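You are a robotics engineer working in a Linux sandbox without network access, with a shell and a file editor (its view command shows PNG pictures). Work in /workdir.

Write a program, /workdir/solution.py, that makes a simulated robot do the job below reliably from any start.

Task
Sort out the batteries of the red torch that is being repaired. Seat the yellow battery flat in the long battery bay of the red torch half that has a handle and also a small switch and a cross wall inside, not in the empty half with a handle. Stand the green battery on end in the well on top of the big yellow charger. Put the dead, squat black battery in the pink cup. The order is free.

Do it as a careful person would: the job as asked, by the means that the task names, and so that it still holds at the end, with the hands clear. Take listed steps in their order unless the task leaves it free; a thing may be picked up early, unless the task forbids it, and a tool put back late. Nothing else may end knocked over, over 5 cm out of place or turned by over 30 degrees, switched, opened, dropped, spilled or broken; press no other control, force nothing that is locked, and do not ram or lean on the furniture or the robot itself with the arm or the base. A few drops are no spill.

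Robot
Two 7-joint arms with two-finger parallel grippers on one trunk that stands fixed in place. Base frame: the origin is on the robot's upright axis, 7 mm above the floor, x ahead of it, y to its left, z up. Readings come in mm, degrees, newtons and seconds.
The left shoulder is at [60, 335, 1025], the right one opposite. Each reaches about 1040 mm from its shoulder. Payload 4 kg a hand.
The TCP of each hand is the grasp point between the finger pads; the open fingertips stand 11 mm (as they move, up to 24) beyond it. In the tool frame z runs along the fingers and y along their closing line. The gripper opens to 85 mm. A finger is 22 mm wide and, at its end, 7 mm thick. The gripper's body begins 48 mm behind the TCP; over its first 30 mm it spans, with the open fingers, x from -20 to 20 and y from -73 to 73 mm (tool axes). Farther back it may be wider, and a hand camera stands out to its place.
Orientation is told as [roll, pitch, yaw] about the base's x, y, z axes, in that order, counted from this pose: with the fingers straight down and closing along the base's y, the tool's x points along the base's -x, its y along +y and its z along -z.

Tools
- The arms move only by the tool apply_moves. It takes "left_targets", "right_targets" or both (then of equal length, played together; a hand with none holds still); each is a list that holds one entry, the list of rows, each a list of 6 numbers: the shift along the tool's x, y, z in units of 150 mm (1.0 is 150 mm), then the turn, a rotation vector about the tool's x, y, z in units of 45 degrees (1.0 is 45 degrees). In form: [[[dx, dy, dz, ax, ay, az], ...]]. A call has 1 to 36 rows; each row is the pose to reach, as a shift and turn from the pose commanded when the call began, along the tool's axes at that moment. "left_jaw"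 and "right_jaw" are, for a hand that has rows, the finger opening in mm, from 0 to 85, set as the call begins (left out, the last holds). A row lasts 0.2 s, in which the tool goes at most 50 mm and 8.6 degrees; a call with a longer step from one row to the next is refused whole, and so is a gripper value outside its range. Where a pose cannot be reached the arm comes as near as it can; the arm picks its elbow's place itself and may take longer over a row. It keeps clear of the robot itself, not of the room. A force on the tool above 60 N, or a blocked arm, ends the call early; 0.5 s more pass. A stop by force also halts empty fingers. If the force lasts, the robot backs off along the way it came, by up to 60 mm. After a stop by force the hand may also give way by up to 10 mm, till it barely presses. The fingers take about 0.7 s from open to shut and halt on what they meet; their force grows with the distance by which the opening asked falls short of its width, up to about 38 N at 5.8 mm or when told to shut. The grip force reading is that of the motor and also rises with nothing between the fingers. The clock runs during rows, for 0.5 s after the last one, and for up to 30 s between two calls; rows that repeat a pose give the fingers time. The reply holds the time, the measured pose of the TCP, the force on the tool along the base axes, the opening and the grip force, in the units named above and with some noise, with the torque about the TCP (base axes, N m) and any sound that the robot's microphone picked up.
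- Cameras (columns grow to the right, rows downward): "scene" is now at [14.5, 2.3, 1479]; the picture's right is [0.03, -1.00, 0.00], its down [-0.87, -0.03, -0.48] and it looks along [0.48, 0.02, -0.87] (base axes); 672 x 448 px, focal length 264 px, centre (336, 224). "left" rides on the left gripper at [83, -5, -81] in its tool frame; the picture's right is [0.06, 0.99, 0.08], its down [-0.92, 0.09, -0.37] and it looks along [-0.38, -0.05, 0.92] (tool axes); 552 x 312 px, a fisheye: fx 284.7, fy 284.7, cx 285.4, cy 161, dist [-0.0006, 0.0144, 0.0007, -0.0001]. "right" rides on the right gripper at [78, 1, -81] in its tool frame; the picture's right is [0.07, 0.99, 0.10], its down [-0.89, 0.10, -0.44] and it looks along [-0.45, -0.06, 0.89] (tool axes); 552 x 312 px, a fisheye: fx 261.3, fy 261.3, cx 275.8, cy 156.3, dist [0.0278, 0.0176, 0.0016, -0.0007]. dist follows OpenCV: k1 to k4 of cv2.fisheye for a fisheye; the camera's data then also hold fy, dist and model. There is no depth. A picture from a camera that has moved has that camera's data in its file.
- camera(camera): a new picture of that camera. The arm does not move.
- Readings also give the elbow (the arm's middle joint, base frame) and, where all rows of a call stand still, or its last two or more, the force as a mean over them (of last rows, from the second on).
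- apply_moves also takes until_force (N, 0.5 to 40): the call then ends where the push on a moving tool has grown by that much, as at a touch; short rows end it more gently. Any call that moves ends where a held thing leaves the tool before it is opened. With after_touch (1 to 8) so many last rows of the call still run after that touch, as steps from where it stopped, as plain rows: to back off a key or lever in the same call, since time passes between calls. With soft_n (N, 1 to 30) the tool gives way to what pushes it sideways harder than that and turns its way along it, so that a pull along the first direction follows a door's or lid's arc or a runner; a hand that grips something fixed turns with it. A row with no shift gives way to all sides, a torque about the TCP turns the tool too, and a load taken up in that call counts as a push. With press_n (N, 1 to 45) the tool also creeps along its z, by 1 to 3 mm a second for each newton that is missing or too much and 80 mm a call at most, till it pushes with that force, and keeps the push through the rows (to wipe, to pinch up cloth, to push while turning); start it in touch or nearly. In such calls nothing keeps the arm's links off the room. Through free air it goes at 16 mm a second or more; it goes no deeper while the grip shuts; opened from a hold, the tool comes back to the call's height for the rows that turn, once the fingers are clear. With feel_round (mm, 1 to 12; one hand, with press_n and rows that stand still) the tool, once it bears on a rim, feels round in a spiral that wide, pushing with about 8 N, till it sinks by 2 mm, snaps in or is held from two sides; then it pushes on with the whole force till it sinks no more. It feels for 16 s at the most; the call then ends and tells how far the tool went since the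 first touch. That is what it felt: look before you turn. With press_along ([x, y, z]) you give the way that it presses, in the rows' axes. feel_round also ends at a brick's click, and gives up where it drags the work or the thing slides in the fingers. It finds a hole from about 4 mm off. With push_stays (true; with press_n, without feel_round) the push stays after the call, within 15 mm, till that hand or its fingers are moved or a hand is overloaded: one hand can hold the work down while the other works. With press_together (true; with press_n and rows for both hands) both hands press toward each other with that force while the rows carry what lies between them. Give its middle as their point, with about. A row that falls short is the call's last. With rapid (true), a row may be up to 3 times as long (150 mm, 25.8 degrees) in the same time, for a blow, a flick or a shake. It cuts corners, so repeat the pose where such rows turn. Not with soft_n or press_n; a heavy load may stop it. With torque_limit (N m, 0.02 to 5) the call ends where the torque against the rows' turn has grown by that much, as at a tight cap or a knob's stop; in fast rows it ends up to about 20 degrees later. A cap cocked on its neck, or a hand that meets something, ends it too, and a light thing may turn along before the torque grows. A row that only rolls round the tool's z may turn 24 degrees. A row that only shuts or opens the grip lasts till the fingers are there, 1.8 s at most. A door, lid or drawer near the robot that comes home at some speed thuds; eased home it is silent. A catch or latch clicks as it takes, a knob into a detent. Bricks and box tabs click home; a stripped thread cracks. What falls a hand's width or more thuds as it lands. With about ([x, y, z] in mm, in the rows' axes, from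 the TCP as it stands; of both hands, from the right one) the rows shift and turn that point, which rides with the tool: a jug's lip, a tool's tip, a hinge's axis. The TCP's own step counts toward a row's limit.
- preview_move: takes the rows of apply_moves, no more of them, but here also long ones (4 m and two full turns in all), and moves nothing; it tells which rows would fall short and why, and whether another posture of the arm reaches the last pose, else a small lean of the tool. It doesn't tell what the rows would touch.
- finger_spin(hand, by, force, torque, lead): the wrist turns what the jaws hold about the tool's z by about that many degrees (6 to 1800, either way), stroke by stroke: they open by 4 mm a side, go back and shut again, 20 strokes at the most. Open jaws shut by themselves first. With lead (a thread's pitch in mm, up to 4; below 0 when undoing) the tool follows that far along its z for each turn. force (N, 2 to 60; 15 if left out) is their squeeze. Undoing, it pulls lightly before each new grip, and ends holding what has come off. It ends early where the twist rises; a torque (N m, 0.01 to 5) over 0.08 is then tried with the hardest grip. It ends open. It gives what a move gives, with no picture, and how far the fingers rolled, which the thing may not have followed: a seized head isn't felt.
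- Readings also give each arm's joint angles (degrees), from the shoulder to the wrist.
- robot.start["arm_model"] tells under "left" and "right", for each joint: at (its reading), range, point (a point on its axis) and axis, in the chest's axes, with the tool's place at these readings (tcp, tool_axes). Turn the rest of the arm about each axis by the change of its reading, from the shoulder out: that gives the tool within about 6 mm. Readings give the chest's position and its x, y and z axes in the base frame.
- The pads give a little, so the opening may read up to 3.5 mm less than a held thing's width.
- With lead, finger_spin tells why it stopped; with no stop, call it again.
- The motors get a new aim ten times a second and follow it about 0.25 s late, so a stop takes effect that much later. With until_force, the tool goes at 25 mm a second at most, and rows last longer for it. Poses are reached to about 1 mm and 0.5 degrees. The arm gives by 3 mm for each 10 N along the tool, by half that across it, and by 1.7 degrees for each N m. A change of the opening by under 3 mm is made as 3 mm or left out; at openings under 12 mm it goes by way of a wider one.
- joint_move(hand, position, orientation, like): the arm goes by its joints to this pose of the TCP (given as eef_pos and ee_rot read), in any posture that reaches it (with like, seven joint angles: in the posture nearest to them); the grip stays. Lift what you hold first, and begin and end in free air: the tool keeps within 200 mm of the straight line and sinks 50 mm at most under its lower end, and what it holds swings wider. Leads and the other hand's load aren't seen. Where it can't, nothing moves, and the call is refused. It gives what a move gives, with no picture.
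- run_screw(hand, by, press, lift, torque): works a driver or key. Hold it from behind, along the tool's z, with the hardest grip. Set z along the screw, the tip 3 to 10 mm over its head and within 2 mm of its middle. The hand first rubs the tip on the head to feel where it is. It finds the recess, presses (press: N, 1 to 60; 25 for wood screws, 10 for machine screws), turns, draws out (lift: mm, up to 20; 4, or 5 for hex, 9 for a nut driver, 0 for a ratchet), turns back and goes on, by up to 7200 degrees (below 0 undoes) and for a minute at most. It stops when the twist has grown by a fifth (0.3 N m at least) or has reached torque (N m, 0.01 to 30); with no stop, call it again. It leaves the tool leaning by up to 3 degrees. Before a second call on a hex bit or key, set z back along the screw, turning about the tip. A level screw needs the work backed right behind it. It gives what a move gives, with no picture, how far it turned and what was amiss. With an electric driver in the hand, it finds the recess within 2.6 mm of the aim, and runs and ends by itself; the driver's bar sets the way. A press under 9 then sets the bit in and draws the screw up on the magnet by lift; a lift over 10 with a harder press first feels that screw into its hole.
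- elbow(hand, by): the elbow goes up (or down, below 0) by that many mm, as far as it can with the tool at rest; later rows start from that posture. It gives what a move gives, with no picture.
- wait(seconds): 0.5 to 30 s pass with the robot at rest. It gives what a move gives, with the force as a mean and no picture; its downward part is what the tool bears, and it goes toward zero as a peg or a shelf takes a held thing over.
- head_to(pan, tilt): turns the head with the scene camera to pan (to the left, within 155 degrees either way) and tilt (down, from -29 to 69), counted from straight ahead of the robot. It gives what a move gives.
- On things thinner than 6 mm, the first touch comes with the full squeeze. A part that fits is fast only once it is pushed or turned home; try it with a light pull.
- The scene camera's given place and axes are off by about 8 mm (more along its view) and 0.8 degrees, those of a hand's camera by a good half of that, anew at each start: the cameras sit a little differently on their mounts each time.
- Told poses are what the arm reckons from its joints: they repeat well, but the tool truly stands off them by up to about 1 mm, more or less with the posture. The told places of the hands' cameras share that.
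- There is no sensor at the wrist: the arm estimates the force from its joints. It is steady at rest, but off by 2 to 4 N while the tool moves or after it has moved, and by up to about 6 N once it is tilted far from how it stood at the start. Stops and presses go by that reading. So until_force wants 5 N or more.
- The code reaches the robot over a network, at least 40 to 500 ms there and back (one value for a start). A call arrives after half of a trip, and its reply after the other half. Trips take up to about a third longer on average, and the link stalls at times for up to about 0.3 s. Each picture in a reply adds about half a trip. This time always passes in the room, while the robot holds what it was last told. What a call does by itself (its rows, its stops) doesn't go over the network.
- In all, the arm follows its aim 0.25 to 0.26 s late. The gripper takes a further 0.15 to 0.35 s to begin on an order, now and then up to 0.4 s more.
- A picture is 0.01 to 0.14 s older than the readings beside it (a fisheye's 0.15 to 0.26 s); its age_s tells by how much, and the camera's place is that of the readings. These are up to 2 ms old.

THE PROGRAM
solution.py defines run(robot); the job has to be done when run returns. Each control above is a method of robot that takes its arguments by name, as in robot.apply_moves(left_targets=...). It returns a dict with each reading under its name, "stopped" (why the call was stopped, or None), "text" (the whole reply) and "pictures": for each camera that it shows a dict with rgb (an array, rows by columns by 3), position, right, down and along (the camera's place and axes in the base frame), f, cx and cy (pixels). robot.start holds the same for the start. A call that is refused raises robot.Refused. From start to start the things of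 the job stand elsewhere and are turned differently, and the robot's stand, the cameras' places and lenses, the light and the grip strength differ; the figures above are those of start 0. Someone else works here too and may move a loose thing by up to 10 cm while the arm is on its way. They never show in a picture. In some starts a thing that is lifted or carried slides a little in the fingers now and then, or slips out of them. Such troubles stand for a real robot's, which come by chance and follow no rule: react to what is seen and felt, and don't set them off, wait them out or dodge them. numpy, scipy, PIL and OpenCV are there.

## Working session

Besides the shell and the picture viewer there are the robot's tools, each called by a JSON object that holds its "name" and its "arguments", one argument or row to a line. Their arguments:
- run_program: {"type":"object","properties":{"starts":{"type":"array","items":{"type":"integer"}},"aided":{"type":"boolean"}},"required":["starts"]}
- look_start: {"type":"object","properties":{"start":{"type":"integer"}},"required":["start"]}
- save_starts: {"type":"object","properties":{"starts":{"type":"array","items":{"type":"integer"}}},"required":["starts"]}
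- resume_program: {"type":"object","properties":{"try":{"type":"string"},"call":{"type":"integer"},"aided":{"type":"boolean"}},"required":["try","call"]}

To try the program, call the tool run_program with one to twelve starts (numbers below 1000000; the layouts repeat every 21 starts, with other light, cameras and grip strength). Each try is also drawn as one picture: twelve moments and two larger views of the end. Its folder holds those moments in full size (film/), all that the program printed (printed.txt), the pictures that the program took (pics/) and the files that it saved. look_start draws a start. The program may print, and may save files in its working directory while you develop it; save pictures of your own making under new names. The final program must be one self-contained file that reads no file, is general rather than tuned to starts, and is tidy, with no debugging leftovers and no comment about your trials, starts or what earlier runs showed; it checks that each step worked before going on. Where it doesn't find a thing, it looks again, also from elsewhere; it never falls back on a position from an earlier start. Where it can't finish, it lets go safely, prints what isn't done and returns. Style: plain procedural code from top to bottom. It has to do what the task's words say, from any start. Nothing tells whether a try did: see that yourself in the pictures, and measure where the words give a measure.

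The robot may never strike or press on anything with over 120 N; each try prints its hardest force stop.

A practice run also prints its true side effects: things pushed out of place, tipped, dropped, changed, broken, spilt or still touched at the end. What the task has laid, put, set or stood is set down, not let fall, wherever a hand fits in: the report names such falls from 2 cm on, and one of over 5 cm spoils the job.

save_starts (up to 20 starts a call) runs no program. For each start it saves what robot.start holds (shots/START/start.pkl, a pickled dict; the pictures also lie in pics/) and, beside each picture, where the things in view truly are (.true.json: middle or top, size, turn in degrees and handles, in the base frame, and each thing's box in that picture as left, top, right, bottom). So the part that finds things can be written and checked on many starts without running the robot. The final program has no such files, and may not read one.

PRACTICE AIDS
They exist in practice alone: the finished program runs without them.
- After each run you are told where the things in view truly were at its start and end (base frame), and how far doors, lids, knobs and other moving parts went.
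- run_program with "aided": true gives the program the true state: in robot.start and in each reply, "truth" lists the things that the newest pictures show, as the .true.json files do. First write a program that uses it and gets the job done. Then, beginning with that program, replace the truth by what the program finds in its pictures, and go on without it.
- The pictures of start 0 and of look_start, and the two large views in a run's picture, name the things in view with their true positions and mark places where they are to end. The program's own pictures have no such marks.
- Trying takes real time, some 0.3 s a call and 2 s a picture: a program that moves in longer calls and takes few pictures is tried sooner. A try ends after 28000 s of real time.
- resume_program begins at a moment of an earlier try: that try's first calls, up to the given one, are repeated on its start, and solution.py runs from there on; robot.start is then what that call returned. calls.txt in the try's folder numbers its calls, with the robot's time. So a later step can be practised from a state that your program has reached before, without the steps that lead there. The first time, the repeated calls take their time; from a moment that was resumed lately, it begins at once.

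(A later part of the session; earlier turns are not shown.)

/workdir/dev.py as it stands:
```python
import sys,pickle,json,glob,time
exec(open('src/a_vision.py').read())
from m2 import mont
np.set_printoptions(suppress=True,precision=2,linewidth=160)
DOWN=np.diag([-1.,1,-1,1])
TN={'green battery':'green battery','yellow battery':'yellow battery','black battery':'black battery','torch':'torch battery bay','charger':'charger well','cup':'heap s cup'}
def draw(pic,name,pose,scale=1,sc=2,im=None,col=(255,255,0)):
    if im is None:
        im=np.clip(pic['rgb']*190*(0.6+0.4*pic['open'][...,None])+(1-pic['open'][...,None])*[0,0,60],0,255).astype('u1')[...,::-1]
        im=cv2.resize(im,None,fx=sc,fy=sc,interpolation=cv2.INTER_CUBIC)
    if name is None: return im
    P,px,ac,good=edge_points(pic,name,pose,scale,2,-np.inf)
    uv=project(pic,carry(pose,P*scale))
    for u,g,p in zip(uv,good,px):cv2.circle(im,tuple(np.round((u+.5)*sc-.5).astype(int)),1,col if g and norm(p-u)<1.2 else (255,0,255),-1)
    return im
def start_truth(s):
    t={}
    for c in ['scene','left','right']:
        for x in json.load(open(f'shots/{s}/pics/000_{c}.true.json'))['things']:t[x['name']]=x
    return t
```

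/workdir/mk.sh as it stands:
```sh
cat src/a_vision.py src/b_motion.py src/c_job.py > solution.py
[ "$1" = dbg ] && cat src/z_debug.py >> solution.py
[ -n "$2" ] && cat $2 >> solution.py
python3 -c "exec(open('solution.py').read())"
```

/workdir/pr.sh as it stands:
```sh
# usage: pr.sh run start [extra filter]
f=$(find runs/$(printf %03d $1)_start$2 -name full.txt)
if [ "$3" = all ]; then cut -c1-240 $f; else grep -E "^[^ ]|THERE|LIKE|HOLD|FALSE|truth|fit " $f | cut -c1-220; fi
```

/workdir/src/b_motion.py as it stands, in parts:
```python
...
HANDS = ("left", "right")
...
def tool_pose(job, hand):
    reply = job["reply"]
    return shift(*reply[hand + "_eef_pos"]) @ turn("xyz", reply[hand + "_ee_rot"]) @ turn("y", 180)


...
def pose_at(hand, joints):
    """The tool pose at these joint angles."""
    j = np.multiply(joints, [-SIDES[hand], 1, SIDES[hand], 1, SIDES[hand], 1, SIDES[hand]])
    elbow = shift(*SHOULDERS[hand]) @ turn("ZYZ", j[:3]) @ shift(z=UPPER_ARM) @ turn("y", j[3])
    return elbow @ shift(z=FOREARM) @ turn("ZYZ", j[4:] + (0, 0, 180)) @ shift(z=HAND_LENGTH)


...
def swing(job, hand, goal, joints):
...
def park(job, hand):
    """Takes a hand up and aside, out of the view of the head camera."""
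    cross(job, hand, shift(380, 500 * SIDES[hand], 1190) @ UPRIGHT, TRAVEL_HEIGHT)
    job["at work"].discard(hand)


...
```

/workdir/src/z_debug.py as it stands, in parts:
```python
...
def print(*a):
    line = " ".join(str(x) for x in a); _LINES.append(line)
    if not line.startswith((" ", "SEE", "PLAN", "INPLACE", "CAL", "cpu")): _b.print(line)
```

```bash
cd /workdir && bash pr.sh 10 2 all | grep -B9 -A8 "lower<put_in_cup" | cut -c1-200 | head -40; echo ====; bash pr.sh 10 1 all | grep -B4 -A5 "lower<put_in_cup" | cut -c1-200 | head -12
```

```text
   THERE black battery p143 True [0.81, 0.81, 0.81, 0.81, 0.8] d[-0.6  0.5 -0.7] r0.1 <[ 504.7 -359.1  788.4] yaw-62.4 upx+ lean0.0>
  mv c732 t1404.8 lower<take_up r [ 504.7 -359.1  821.1] e[ 0.3 -0.4 -0.1] 0.3 j[ -2  35   1 104  -1  40 -57] F[-1.7, 1.9, 2.7] w61.1   
  mv c733 t1407.0 set_jaw<take_up r [ 504.8 -359.2  821. ] e[0.1 0.  0.2] 0.2 j[ -2  35   1 104  -1  40 -57] F[-0.4, 0.8, 1.9] w46.8   
  mv c734 t1408.9 go<cross r [ 504.9 -359.2  931.8] e[ 0.  -0.2 -0.2] 0.1 j[ -2  25   2  96  -1  58 -57] F[-1.4, 0.7, -3.5] w46.8   
  mv c735 t1412.5 cross<travel r [ 501.2 -593.2  931.8] e[-0.3 -0.2 -0.5] 0.2 j[-31  33   0  82   0  64  -1] F[1.3, 0.9, -0.9] w46.8   
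     truth 144 black b [ 502 -594  902] -123 90; heap s  [ 501 -594  770] -82 
   HOLD black battery p144 None [0.92] d[-0.6  0.5  0.8] r[ 0.   1.1 -0. ] <[ 500.3 -593.3  898.3] yaw-32.9 upx+ lean1.0>
   THERE cup p144 True [0.8, 0.8, 0.8, 0.8, 0.8] d[-0.5 -0.5  0.1] r0.0 <[ 500.7 -593.7  766.2] yaw-2.9 upz+ lean0.0>
  mv c738 t1414.8 go<bring_over r [ 502.  -593.9  931.7] e[ 0.2 -0.1 -0.1] 0.2 j[-30  34   0  80   0  66  -1] F[-1.0, -0.3, -0.2] w46.8   
  mv c739 t1421.8 lower<put_in_cup r [ 502.  -593.9  843.5] e[ 0.8 -0.5  2.8] 0.1 j[-30  40   0  86   0  54  -1] F[-1.7, 0.9, 2.3] w46.8 FALSE stopped in row 30 (right hand): TOUCH 
  mv c741 t1424.6 set_jaw<let_go r [ 502.8 -594.4  846.3] e[-0.9  0.8 -0.1] 0.0 j[-30  40   0  87   0  53  -1] F[-1.7, -0.9, 1.8] w47.2   
  mv c742 t1425.7 go<put_in_cup r [ 502.4 -594.1  851.3] e[-0.1  0.3 -0.7] 0.1 j[-30  39   0  86   0  54  -1] F[1.0, -0.5, -0.1] w47.2   
  mv c743 t1427.7 set_jaw<put_in_cup r [ 502.4 -594.   851. ] e[ 0.1 -0.  -0.3] 0.1 j[-30  39   0  86   0  54  -1] F[-1.6, -0.5, 1.1] w46.8   
  mv c744 t1430.0 go<put_in_cup r [ 502.4 -594.   900.9] e[-0.3  0.3  0.5] 0.0 j[-30  36   0  83   0  61  -1] F[-0.3, -1.4, -2.1] w46.8   
SEE cup [145, 146] [ 500.7 -593.7  766.2] (0.324, <[ 452.8 -616.   766.1] yaw0.0 upz+ lean0.0>, 1)
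SEE cup [147, 148] [ 452.8 -616.   766.1] (0.316, <[ 457.  -558.8  766.1] yaw-0.7 upz+ lean0.0>, 1.01)
     truth 149 black b [ 381 -500 1160] -90 90; heap s  [ 382 -500 1113] -48 
     truth 150 black b [ 381 -500 1160] -90 90
====
     truth 88 black b [ 670 -359  902] -178 90; heap s  [ 671 -360  770] -82 
   HOLD black battery p88 None [0.96] d[ 0.4  0.6 -0.9] r[ 0.  -5.2 -0. ] <[ 670.7 -358.4  900.9] yaw91.5 upx+ lean5.2>
   THERE cup p88 True [0.96, 0.92, 0.92, 0.48, 0.88] d[ 0.3 -2.   0.3] r0.0 <[ 670.8 -359.7  767.2] yaw1.3 upz+ lean0.0>
  mv c480 t931.1 go<bring_over r [ 667.3 -359.2  932.5] e[-0.2  0.5  0.3] 0.3 j[-2 41  0 66  0 67  4] F[1.1, 0.8, -2.1] w33.8   
  mv c481 t937.7 lower<put_in_cup r [ 667.3 -359.2  846.1] e[ 0.3 -0.2 -0.1] 0.3 j[-2 47  0 72  0 55  4] F[1.3, 0.2, -1.7] w33.8   
  mv c482 t939.5 set_jaw<let_go r [ 667.4 -359.3  846.1] e[ 0.3 -0.2  0.3] 0.2 j[-3 47  0 72  0 55  4] F[1.1, 0.2, -0.3] w37.6   
  mv c483 t940.8 go<put_in_cup r [ 667.5 -359.4  851.2] e[ 0.3 -0.2 -0.1] 0.1 j[-3 46  0 72  0 55  4] F[1.4, 0.5, -0.8] w37.6   
  mv c484 t943.0 set_jaw<put_in_cup r [ 667.6 -359.5  851.2] e[ 0.2 -0.1 -0.2] 0.1 j[-2 46  0 72  0 55  4] F[1.4, 0.5, -0.7] w20.5   
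  mv c485 t945.6 go<put_in_cup r [ 667.7 -359.5  901.1] e[-0.1  0.5 -0.1] 0.0 j[-2 43  0 68  0 62  4] F[0.1, 0.1, -0.7] w20.5   
SEE cup [89, 90] [ 670.8 -359.7  767.2] (0.88, <[ 676.2 -358.1  766.9] yaw-1.2 upz+ lean0.0>, 0.997)
```

```bash
cd /workdir && cat > src/x_jm.py <<'E'

def _run(robot):
    job = {"robot": robot, "reply": robot.start, "bench": 766.0, "things": {}, "views": {}, "held": {},
           "at work": set(HANDS), "fix": {camera: np.zeros(6) for camera in (*HANDS, "scene")}}
    job["aim"] = {hand: tool_pose(job, hand) for hand in HANDS}
    park(job,"right"); park(job,"left")
    for q in ([-7,17,0,134,-112,13,-56],[-20,16,0,118,-141,-17,51],[-20,16,0,118,0,20,0],[-20,16,0,118,0,-20,0],[-20,16,0,118,0,-50,0],[-34,26,0,123,-17,-25,10],[-34,26,0,123,163,25,-170],[-20,16,0,118,0,20,0],[-34,26,0,123,163,25,-100],
              [-21,54,0,42,-35,104,48],[-36,70,0,51,-79,113,129],[-36,70,0,51,-79,110,129],[-36,70,0,51,-79,106,129],[-36,70,0,51,-79,100,160],[-36,70,0,51,-79,100,168],[-36,60,0,25,0,95,0],[-36,65,0,15,0,100,0]):
        q=np.array(q,float); t=job["reply"]["t"]; P=pose_at("left",q)
        r=swing(job,"left",P,q)
        print("J",q.astype(int),P[:3,3],r,job["reply"]["left_joint angles"],round(job["reply"]["t"]-t,1))
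E
bash mk.sh dbg src/x_jm.py; for s in 1 2; do bash pr.sh 10 $s | grep -v "SEE cup\|INPLACE black battery False (0, 1\|LIKE\|REFUSED\|PLAN None" | awk '/SEE black/{f=1} f' | head -16 | cut -c1-190; echo; done
```

```text
SEE black battery [79, 80] [ 570.  -190.   789.9] (0.835, <[ 575.7 -173.4  783.9] yaw-3.5 upz+ lean0.0>, 0.998)
PLAN {cost:10.6, hand:right, grip:<[ 7.4  0.  14.4] yaw0.0 upz- lean20.0>, width:47, goal:<[ 565.7 -163.4  789.9] yaw150.0 upx+ lean0.0>, name:black battery, target:None, height:50}
     truth 81 black b [ 578 -176  783] -94 0
   THERE black battery p81 True [0.69, 0.68, 0.69, 0.16, 0.74] d[-0.1 -2.9 -0.7] r-0.3 <[ 575.5 -176.3  783.2] yaw-3.7 upz+ lean0.0>
     truth 82 black b [ 567 -168  819] -120 90; heap s  [ 671 -360  770] -82 
   HOLD black battery p82 None [0.97] d[ 1.1  0.6 -1.3] r[ 0.1 -1.6 -0.1] <[ 564.9 -164.5  816.2] yaw150.2 upx+ lean1.7>
SEE black battery [85, 86] [ 565.7 -163.2  788.9] (0.787, <[ 567.1 -164.3  788.9] yaw150.2 upx+ lean0.3>, 1.01)
PLAN {cost:0.26, hand:right, grip:<[34.4  0.   0. ] yaw90.0 upy- lean0.0>, width:34, goal:<[ 0.  0. 27.] yaw90.0 upx+ lean0.0>, name:black battery, target:cup, height:110}
     truth 87 black b [ 569 -167  791] -120 90; heap s  [ 671 -360  770] -82 
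   THERE black battery p87 True [0.79, 0.79, 0.79, 0.74, 0.79] d[ 1.4 -0.8  0.3] r-0.7 <[ 568.6 -165.1  789.2] yaw149.5 upx+ lean0.3>
     truth 88 black b [ 670 -359  902] -178 90; heap s  [ 671 -360  770] -82 
   HOLD black battery p88 None [0.96] d[ 0.4  0.6 -0.9] r[ 0.  -5.2 -0. ] <[ 670.7 -358.4  900.9] yaw91.5 upx+ lean5.2>
   THERE cup p88 True [0.96, 0.92, 0.92, 0.48, 0.88] d[ 0.3 -2.   0.3] r0.0 <[ 670.8 -359.7  767.2] yaw1.3 upz+ lean0.0>
INPLACE black battery True (0.958, 0.489, 0.213)
SEE torch [91, 92] [559.4 234.4 766.9] (0.867, <[557.8 247.  766.9] yaw-82.8 upz+ lean0.0>, 0.999)
INPLACE yellow battery False 

SEE black battery [135, 136] [ 504.  -374.   783.1] (0.811, <[ 493.9 -370.2  783.1] yaw-18.0 upz+ lean0.0>, 0.985)
PLAN {cost:12.7, hand:right, grip:<[ 8.2  0.  14.1] yaw0.0 upz- lean25.0>, width:47, goal:<[ 503.9 -360.2  789.1] yaw120.0 upx+ lean0.0>, name:black battery, target:None, height:50}
     truth 137 black b [ 495 -371  783] -108 0; heap s  [ 501 -594  770] -82 
   THERE black battery p137 True [0.72, 0.66, 0.6, 0.71, 0.72] d[-1.3  0.3  0.1] r0.0 <[ 492.7 -369.9  783.2] yaw-17.9 upz+ lean0.0>
     truth 138 black b [ 504 -361  817] -150 90; heap s  [ 501 -594  770] -82 
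   HOLD black battery p138 None [0.84, 0.69, 0.84, 0.67, 0.0, 0.0, 0.0, 0.84, 0.69, 0.0, 0.67, 0.0, 0.0, 0.0] d[ 1.8  0.3 -0.8] r[-0.   0.2  0. ] <[ 503.5 -360.3  816.1] yaw120.1 upx+ lean0.
  mv c708 t1360.4 lower<put_on_bench r [ 497.2 -347.8  792.4] e[ 0.2 -0.4 13.5] 0.1 j[ 38  57   2 119 -98 -63   3] F[1.2, 0.4, 1.3] w46.8 FALSE stopped in row 8 (right hand): TOUCH 
SEE black battery [141, 142] [ 504.3 -359.9  799.4] (0.806, <[ 505.4 -359.5  789.1] yaw-62.4 upx+ lean0.0>, 1.01)
PLAN {cost:0.705, hand:right, grip:<[32.7 -0.   0. ] yaw180.0 upx+ lean0.0>, width:47, goal:<[ 0.  0. 27.] yaw-30.0 upx+ lean0.0>, name:black battery, target:cup, height:110}
     truth 143 black b [ 505 -360  791] -153 90; heap s  [ 501 -594  770] -82 
   THERE black battery p143 True [0.81, 0.81, 0.81, 0.81, 0.8] d[-0.6  0.5 -0.7] r0.1 <[ 504.7 -359.1  788.4] yaw-62.4 upx+ lean0.0>
     truth 144 black b [ 502 -594  902] -123 90; heap s  [ 501 -594  770] -82 
   HOLD black battery p144 None [0.92] d[-0.6  0.5  0.8] r[ 0.   1.1 -0. ] <[ 500.3 -593.3  898.3] yaw-32.9 upx+ lean1.0>
   THERE cup p144 True [0.8, 0.8, 0.8, 0.8, 0.8] d[-0.5 -0.5  0.1] r0.0 <[ 500.7 -593.7  766.2] yaw-2.9 upz+ lean0.0>
  mv c739 t1421.8 lower<put_in_cup r [ 502.  -593.9  843.5] e[ 0.8 -0.5  2.8] 0.1 j[-30  40   0  86   0  54  -1] F[-1.7, 0.9, 2.3] w46.8 FALSE stopped in row 30 (right hand): TOUCH 
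     truth 149 black b [ 381 -500 1160] -90 90; heap s  [ 382 -500 1113] -48 
```

{"name": "run_program", "arguments": {
  "starts": [1],
  "aided": true
}}

```text
start 1: the program ran to its end; ended at 113 s after 23 calls; force stops 0; side effects: none; picture: runs/011_start1/film.png
truly, at the start (base frame, mm): yellow battery middle [626.0, -111.0, 781.0], turned -5.0 degrees; torch battery bay top [559.0, 246.0, 771.0], turned -83.0 degrees; green battery middle [539.0, 411.0, 781.0], turned 2.0 degrees; charger well top [536.0, 717.0, 798.0], turned 42.0 degrees; tool stand middle [1171.0, 545.0, 792.0], turned 73.0 degrees; black battery middle [578.0, -176.0, 783.0], turned -94.0 degrees; heap s cup top [671.0, -360.0, 770.0], turned -82.0 degrees; torch case middle [583.0, 228.0, 779.0], turned -83.0 degrees; pink wire middle [530.0, 503.0, 767.0]; charger switch middle [541.0, 626.0, 846.0], slid to 0.0 (shut 0.0, open 12.0); black cable middle [442.0, 534.0, 746.0]; motor cable middle [551.0, 10.0, 768.0]; motor lead middle [549.0, 23.0, 768.0]; red wire middle [574.0, -63.0, 768.0]; motor lead middle [563.0, 7.0, 770.0]; motor shaft middle [638.0, -41.0, 803.0], turned to 0.0 degrees (shut 0.0, open 360.0)
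truly, at the end (base frame, mm): yellow battery middle [626.0, -111.0, 781.0], turned -5.0 degrees; torch battery bay top [559.0, 246.0, 771.0], turned -83.0 degrees; green battery middle [539.0, 411.0, 781.0], turned 2.0 degrees; charger well top [536.0, 717.0, 798.0], turned 42.0 degrees; tool stand middle [1171.0, 545.0, 792.0], turned 73.0 degrees; black battery middle [578.0, -176.0, 783.0], turned -94.0 degrees; heap s cup top [671.0, -360.0, 770.0], turned -82.0 degrees; battery charger middle [549.0, 694.0, 804.0], turned 44.0 degrees; charger switch middle [541.0, 626.0, 846.0], slid to 0.0 (shut 0.0, open 12.0); charger plug middle [609.0, 871.0, 808.0], turned -83.0 degrees; charger cord middle [489.0, 780.0, 778.0]; carton flap middle [806.0, 600.0, 833.0], turned to -0.0 degrees (shut 0.0, open 150.0); bench rag middle [771.0, 858.0, 769.0], its own corners [[673.0, 942.0, 769.0], [697.0, 757.0, 769.0], [863.0, 776.0, 771.0], [841.0, 961.0, 770.0]], 100% lying open; torch carton middle [804.0, 604.0, 800.0], turned -62.0 degrees; pink wire middle [530.0, 503.0, 767.0]; black cable middle [442.0, 534.0, 746.0]
truly, parts that move: charger switch slides from 0 (shut) to 12 (open) mm: 0 at the start, 0 to 0 on the way, 0 at the end; motor shaft turns from 0 (shut) to 360 (open) degrees: 0 at the start, 0 to 0 on the way, 0 at the end; carton flap turns from 0 (shut) to 150 (open) degrees: -0 at the start, -0 to -0 on the way, -0 at the end
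J [  -7   17    0  134 -112   13  -56] [509.2 325.  901.5] True [-8.2, 17.1, 0.2, 134.0, -110.1, 13.9, -56.5] 6.5
J [ -20   16    0  118 -141  -17   51] [516.2 561.7 955. ] True [-23.8, 16.3, -3.5, 117.5, -140.3, -17.5, 51.1] 6.4
J [-20  16   0 118   0  20   0] [509.  498.4 932.9] True [-21.2, 16.2, 0.2, 117.8, -2.6, 20.0, 3.5] 7.9
J [-20  16   0 118   0 -20   0] [ 647.4  548.8 1085.5] True [-22.1, 16.2, -1.2, 117.3, 2.9, -19.4, -2.0] 2.9
J [-20  16   0 118   0 -50   0] [ 671.   557.4 1244. ] True [-21.2, 16.1, -0.1, 117.5, 1.6, -49.5, -1.1] 2.5
J [-34  26   0 123 -17 -25  10] [534.7 701.4 957.9] True [-34.0, 26.2, 1.1, 122.6, -14.6, -24.6, 7.8] 2.3
J [ -34   26    0  123  163   25 -170] [534.7 701.4 957.9] True [-47.2, 27.4, -16.5, 121.7, 150.7, 26.8, -153.6] 9.6
J [-20  16   0 118   0  20   0] [509.  498.4 932.9] True [-21.1, 16.1, -0.3, 117.9, -0.1, 19.8, 0.9] 8.8
J [ -34   26    0  123  163   25 -100] [534.7 701.4 957.9] True [-39.1, 26.4, -5.6, 122.1, 159.9, 25.0, -95.0] 9.1
J [-21  54   0  42 -35 104  48] [ 637.7  371.9 1002.4] True [-21.6, 54.2, -0.6, 41.5, -34.3, 104.2, 48.2] 10.8
J [-36  70   0  51 -79 113 129] [ 655.8  421.6 1023. ] True [-37.1, 70.4, -1.7, 50.0, -77.6, 112.6, 128.2] 5.0
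J [-36  70   0  51 -79 110 129] [ 669.2  424.2 1014.2] True [-36.9, 70.6, -1.3, 49.8, -78.0, 110.0, 128.2] 1.1
J [-36  70   0  51 -79 106 129] [ 686.8  428.8 1002.5] True [-37.3, 70.7, -2.5, 49.9, -77.1, 105.5, 128.4] 1.2
J [-36  70   0  51 -79 100 160] [712.3 438.5 985.1] True [-37.0, 70.3, -1.7, 50.2, -77.4, 99.6, 159.5] 2.6
J [-36  70   0  51 -79 100 168] [712.3 438.5 985.1] True [-37.3, 70.4, -2.4, 50.1, -76.9, 99.3, 167.4] 1.3
J [-36  60   0  25   0  95   0] [608.  733.2 952.9] True [-35.8, 60.7, 3.6, 23.5, -3.2, 95.7, 1.4] 9.5
J [-36  65   0  15   0 100   0] [618.9 741.  947.4] True [-36.2, 65.9, 3.7, 12.9, -3.6, 101.2, 1.1] 1.5
```

```bash
cd /workdir && cat > src/x_jm.py <<'E'

def _run(robot):
    job = {"robot": robot, "reply": robot.start, "bench": 766.0, "things": {}, "views": {}, "held": {},
           "at work": set(HANDS), "fix": {camera: np.zeros(6) for camera in (*HANDS, "scene")}}
    job["aim"] = {hand: tool_pose(job, hand) for hand in HANDS}
    q0=np.array(job["reply"]["left_joint angles"]);P0=job["aim"]["left"];print(q0)
    q1=np.array([-20,16,0,118,-141,-17,51.])
    for q in ([q0+s*(q1-q0) for s in (.2,.4,.6,.8,1)]+[q1-[0,15,0,0,0,0,0],q1+[30,0,0,0,0,0,0],np.array([-34,26,0,123,-17,-25,10.]),np.array([-34,16,0,123,-17,-15,10.]),np.array([-10,26,0,123,-17,-25,10.])]):
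        t=job["reply"]["t"]; P=pose_at("left",q)
        r=swing(job,"left",P,q)
        print("J",q.astype(int),P[:3,3],r,job["reply"]["left_joint angles"],round(job["reply"]["t"]-t,1))
        if r: print("back",swing(job,"left",P0,q0))
E
bash mk.sh dbg src/x_jm.py; python3 lg.py 10:2 1.5 22 23 138 144; cp v/a.png v/b.png; python3 lg.py 10:1 1.5 22 82 88 89
```

```text
(no output)
```

{"name": "resume_program", "arguments": {
  "try": "010_start1",
  "call": 91,
  "aided": true
}}

```text
start 1: the program ran to its end; ended at 210 s after 12 calls; force stops 0; side effects: battery spare is still touched; picture: runs/012_start1/film.png
truly, at the start (base frame, mm): yellow battery middle [626.0, -111.0, 781.0], turned -5.0 degrees; torch battery bay top [559.0, 246.0, 771.0], turned -83.0 degrees; green battery middle [539.0, 411.0, 781.0], turned 2.0 degrees; charger well top [536.0, 717.0, 798.0], turned 42.0 degrees; tool stand middle [1171.0, 545.0, 792.0], turned 73.0 degrees; black battery middle [578.0, -176.0, 783.0], turned -94.0 degrees; heap s cup top [671.0, -360.0, 770.0], turned -82.0 degrees; torch case middle [583.0, 228.0, 779.0], turned -83.0 degrees; pink wire middle [530.0, 503.0, 767.0]; charger switch middle [541.0, 626.0, 846.0], slid to 0.0 (shut 0.0, open 12.0); black cable middle [442.0, 534.0, 746.0]; motor cable middle [551.0, 10.0, 768.0]; motor lead middle [549.0, 23.0, 768.0]; red wire middle [574.0, -63.0, 768.0]; motor lead middle [563.0, 7.0, 770.0]; motor shaft middle [638.0, -41.0, 803.0], turned to 0.0 degrees (shut 0.0, open 360.0)
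truly, at the end (base frame, mm): yellow battery middle [626.0, -111.0, 781.0], turned -5.0 degrees; torch battery bay top [559.0, 246.0, 771.0], turned -83.0 degrees; green battery middle [540.0, 411.0, 886.0], turned 1.0 degrees; charger well top [536.0, 717.0, 798.0], turned 42.0 degrees; tool stand middle [1171.0, 545.0, 792.0], turned 73.0 degrees; black battery middle [578.0, -176.0, 783.0], turned -94.0 degrees; heap s cup top [671.0, -360.0, 770.0], turned -82.0 degrees; pink wire middle [530.0, 503.0, 767.0]; black cable middle [442.0, 534.0, 746.0]; torch case middle [583.0, 228.0, 779.0], turned -83.0 degrees; charger switch middle [541.0, 626.0, 846.0], slid to 0.0 (shut 0.0, open 12.0); yellow wire middle [435.0, 513.0, 709.0]; screw middle [731.0, 300.0, 773.0], turned -13.0 degrees; multimeter middle [764.0, 374.0, 789.0], turned 115.0 degrees; torch switch middle [539.0, 150.0, 782.0], slid to 0.0 (shut 0.0, open 8.0); battery charger middle [549.0, 694.0, 804.0], turned 44.0 degrees
truly, parts that move: charger switch slides from 0 (shut) to 12 (open) mm: 0 at the start, 0 to 0 on the way, 0 at the end; motor shaft turns from 0 (shut) to 360 (open) degrees: 0 at the start, 0 to 0 on the way, 0 at the end; carton flap turns from 0 (shut) to 150 (open) degrees: -0 at the start, -0 to -0 on the way, -0 at the end; tool drawer slides from 0 (shut) to 260 (open) mm: 0 at the start, 0 to 0 on the way, 0 at the end; iron mains switch turns from -12 (shut) to 12 (open) degrees: -12 at the start, -12 to -12 on the way, -12 at the end; torch switch slides from 0 (shut) to 8 (open) mm: 0 at the start, 0 to 0 on the way, 0 at the end
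[  -7.3   17.2   10.9  133.8 -111.9   12.8  -56. ]
J [  -9   16    8  130 -117    6  -34] [516.  455.6 912.1] True [-11.0, 16.9, 8.7, 130.7, -114.1, 7.4, -37.6] 1.8
back True
J [ -12   16    6  127 -123    0  -13] [523.  490.5 924.5] True [-11.5, 16.8, 8.9, 127.8, -115.0, 2.4, -21.1] 3.0
back True
REFUSED joint_move it found no way there; nothing moved
J [ -14   16    4  124 -129   -5    8] [524.5 520.4 936. ] False [-5.8, 17.4, 12.5, 133.6, -109.6, 13.2, -58.4] 0.0
REFUSED joint_move it found no way there; nothing moved
J [ -17   16    2  121 -135  -11   29] [521.8 544.3 946.1] False [-5.8, 17.4, 12.5, 133.6, -109.6, 13.2, -58.4] 0.0
REFUSED joint_move it found no way there; nothing moved
J [ -20   16    0  118 -141  -17   51] [516.2 561.7 955. ] False [-5.8, 17.4, 12.5, 133.6, -109.6, 13.2, -58.4] 0.0
REFUSED joint_move it found no way there; nothing moved
J [ -20    1    0  118 -141  -17   51] [ 517.   562.  1088.4] False [-5.8, 17.4, 12.5, 133.6, -109.6, 13.2, -58.4] 0.0
REFUSED joint_move it found no way there; nothing moved
J [  10   16    0  118 -141  -17   51] [568.5 303.3 955. ] False [-5.8, 17.4, 12.5, 133.6, -109.6, 13.2, -58.4] 0.0
REFUSED joint_move it found no way there; nothing moved
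J [-34  26   0 123 -17 -25  10] [534.7 701.4 957.9] False [-5.8, 17.4, 12.5, 133.6, -109.6, 13.2, -58.4] 0.0
REFUSED joint_move it found no way there; nothing moved
J [-34  16   0 123 -17 -15  10] [ 524.7  676.8 1017.1] False [-5.8, 17.4, 12.5, 133.6, -109.6, 13.2, -58.4] 0.0
REFUSED joint_move it found no way there; nothing moved
J [-10  26   0 123 -17 -25  10] [642.6 476.6 957.9] False [-5.8, 17.4, 12.5, 133.6, -109.6, 13.2, -58.4] 0.0
```

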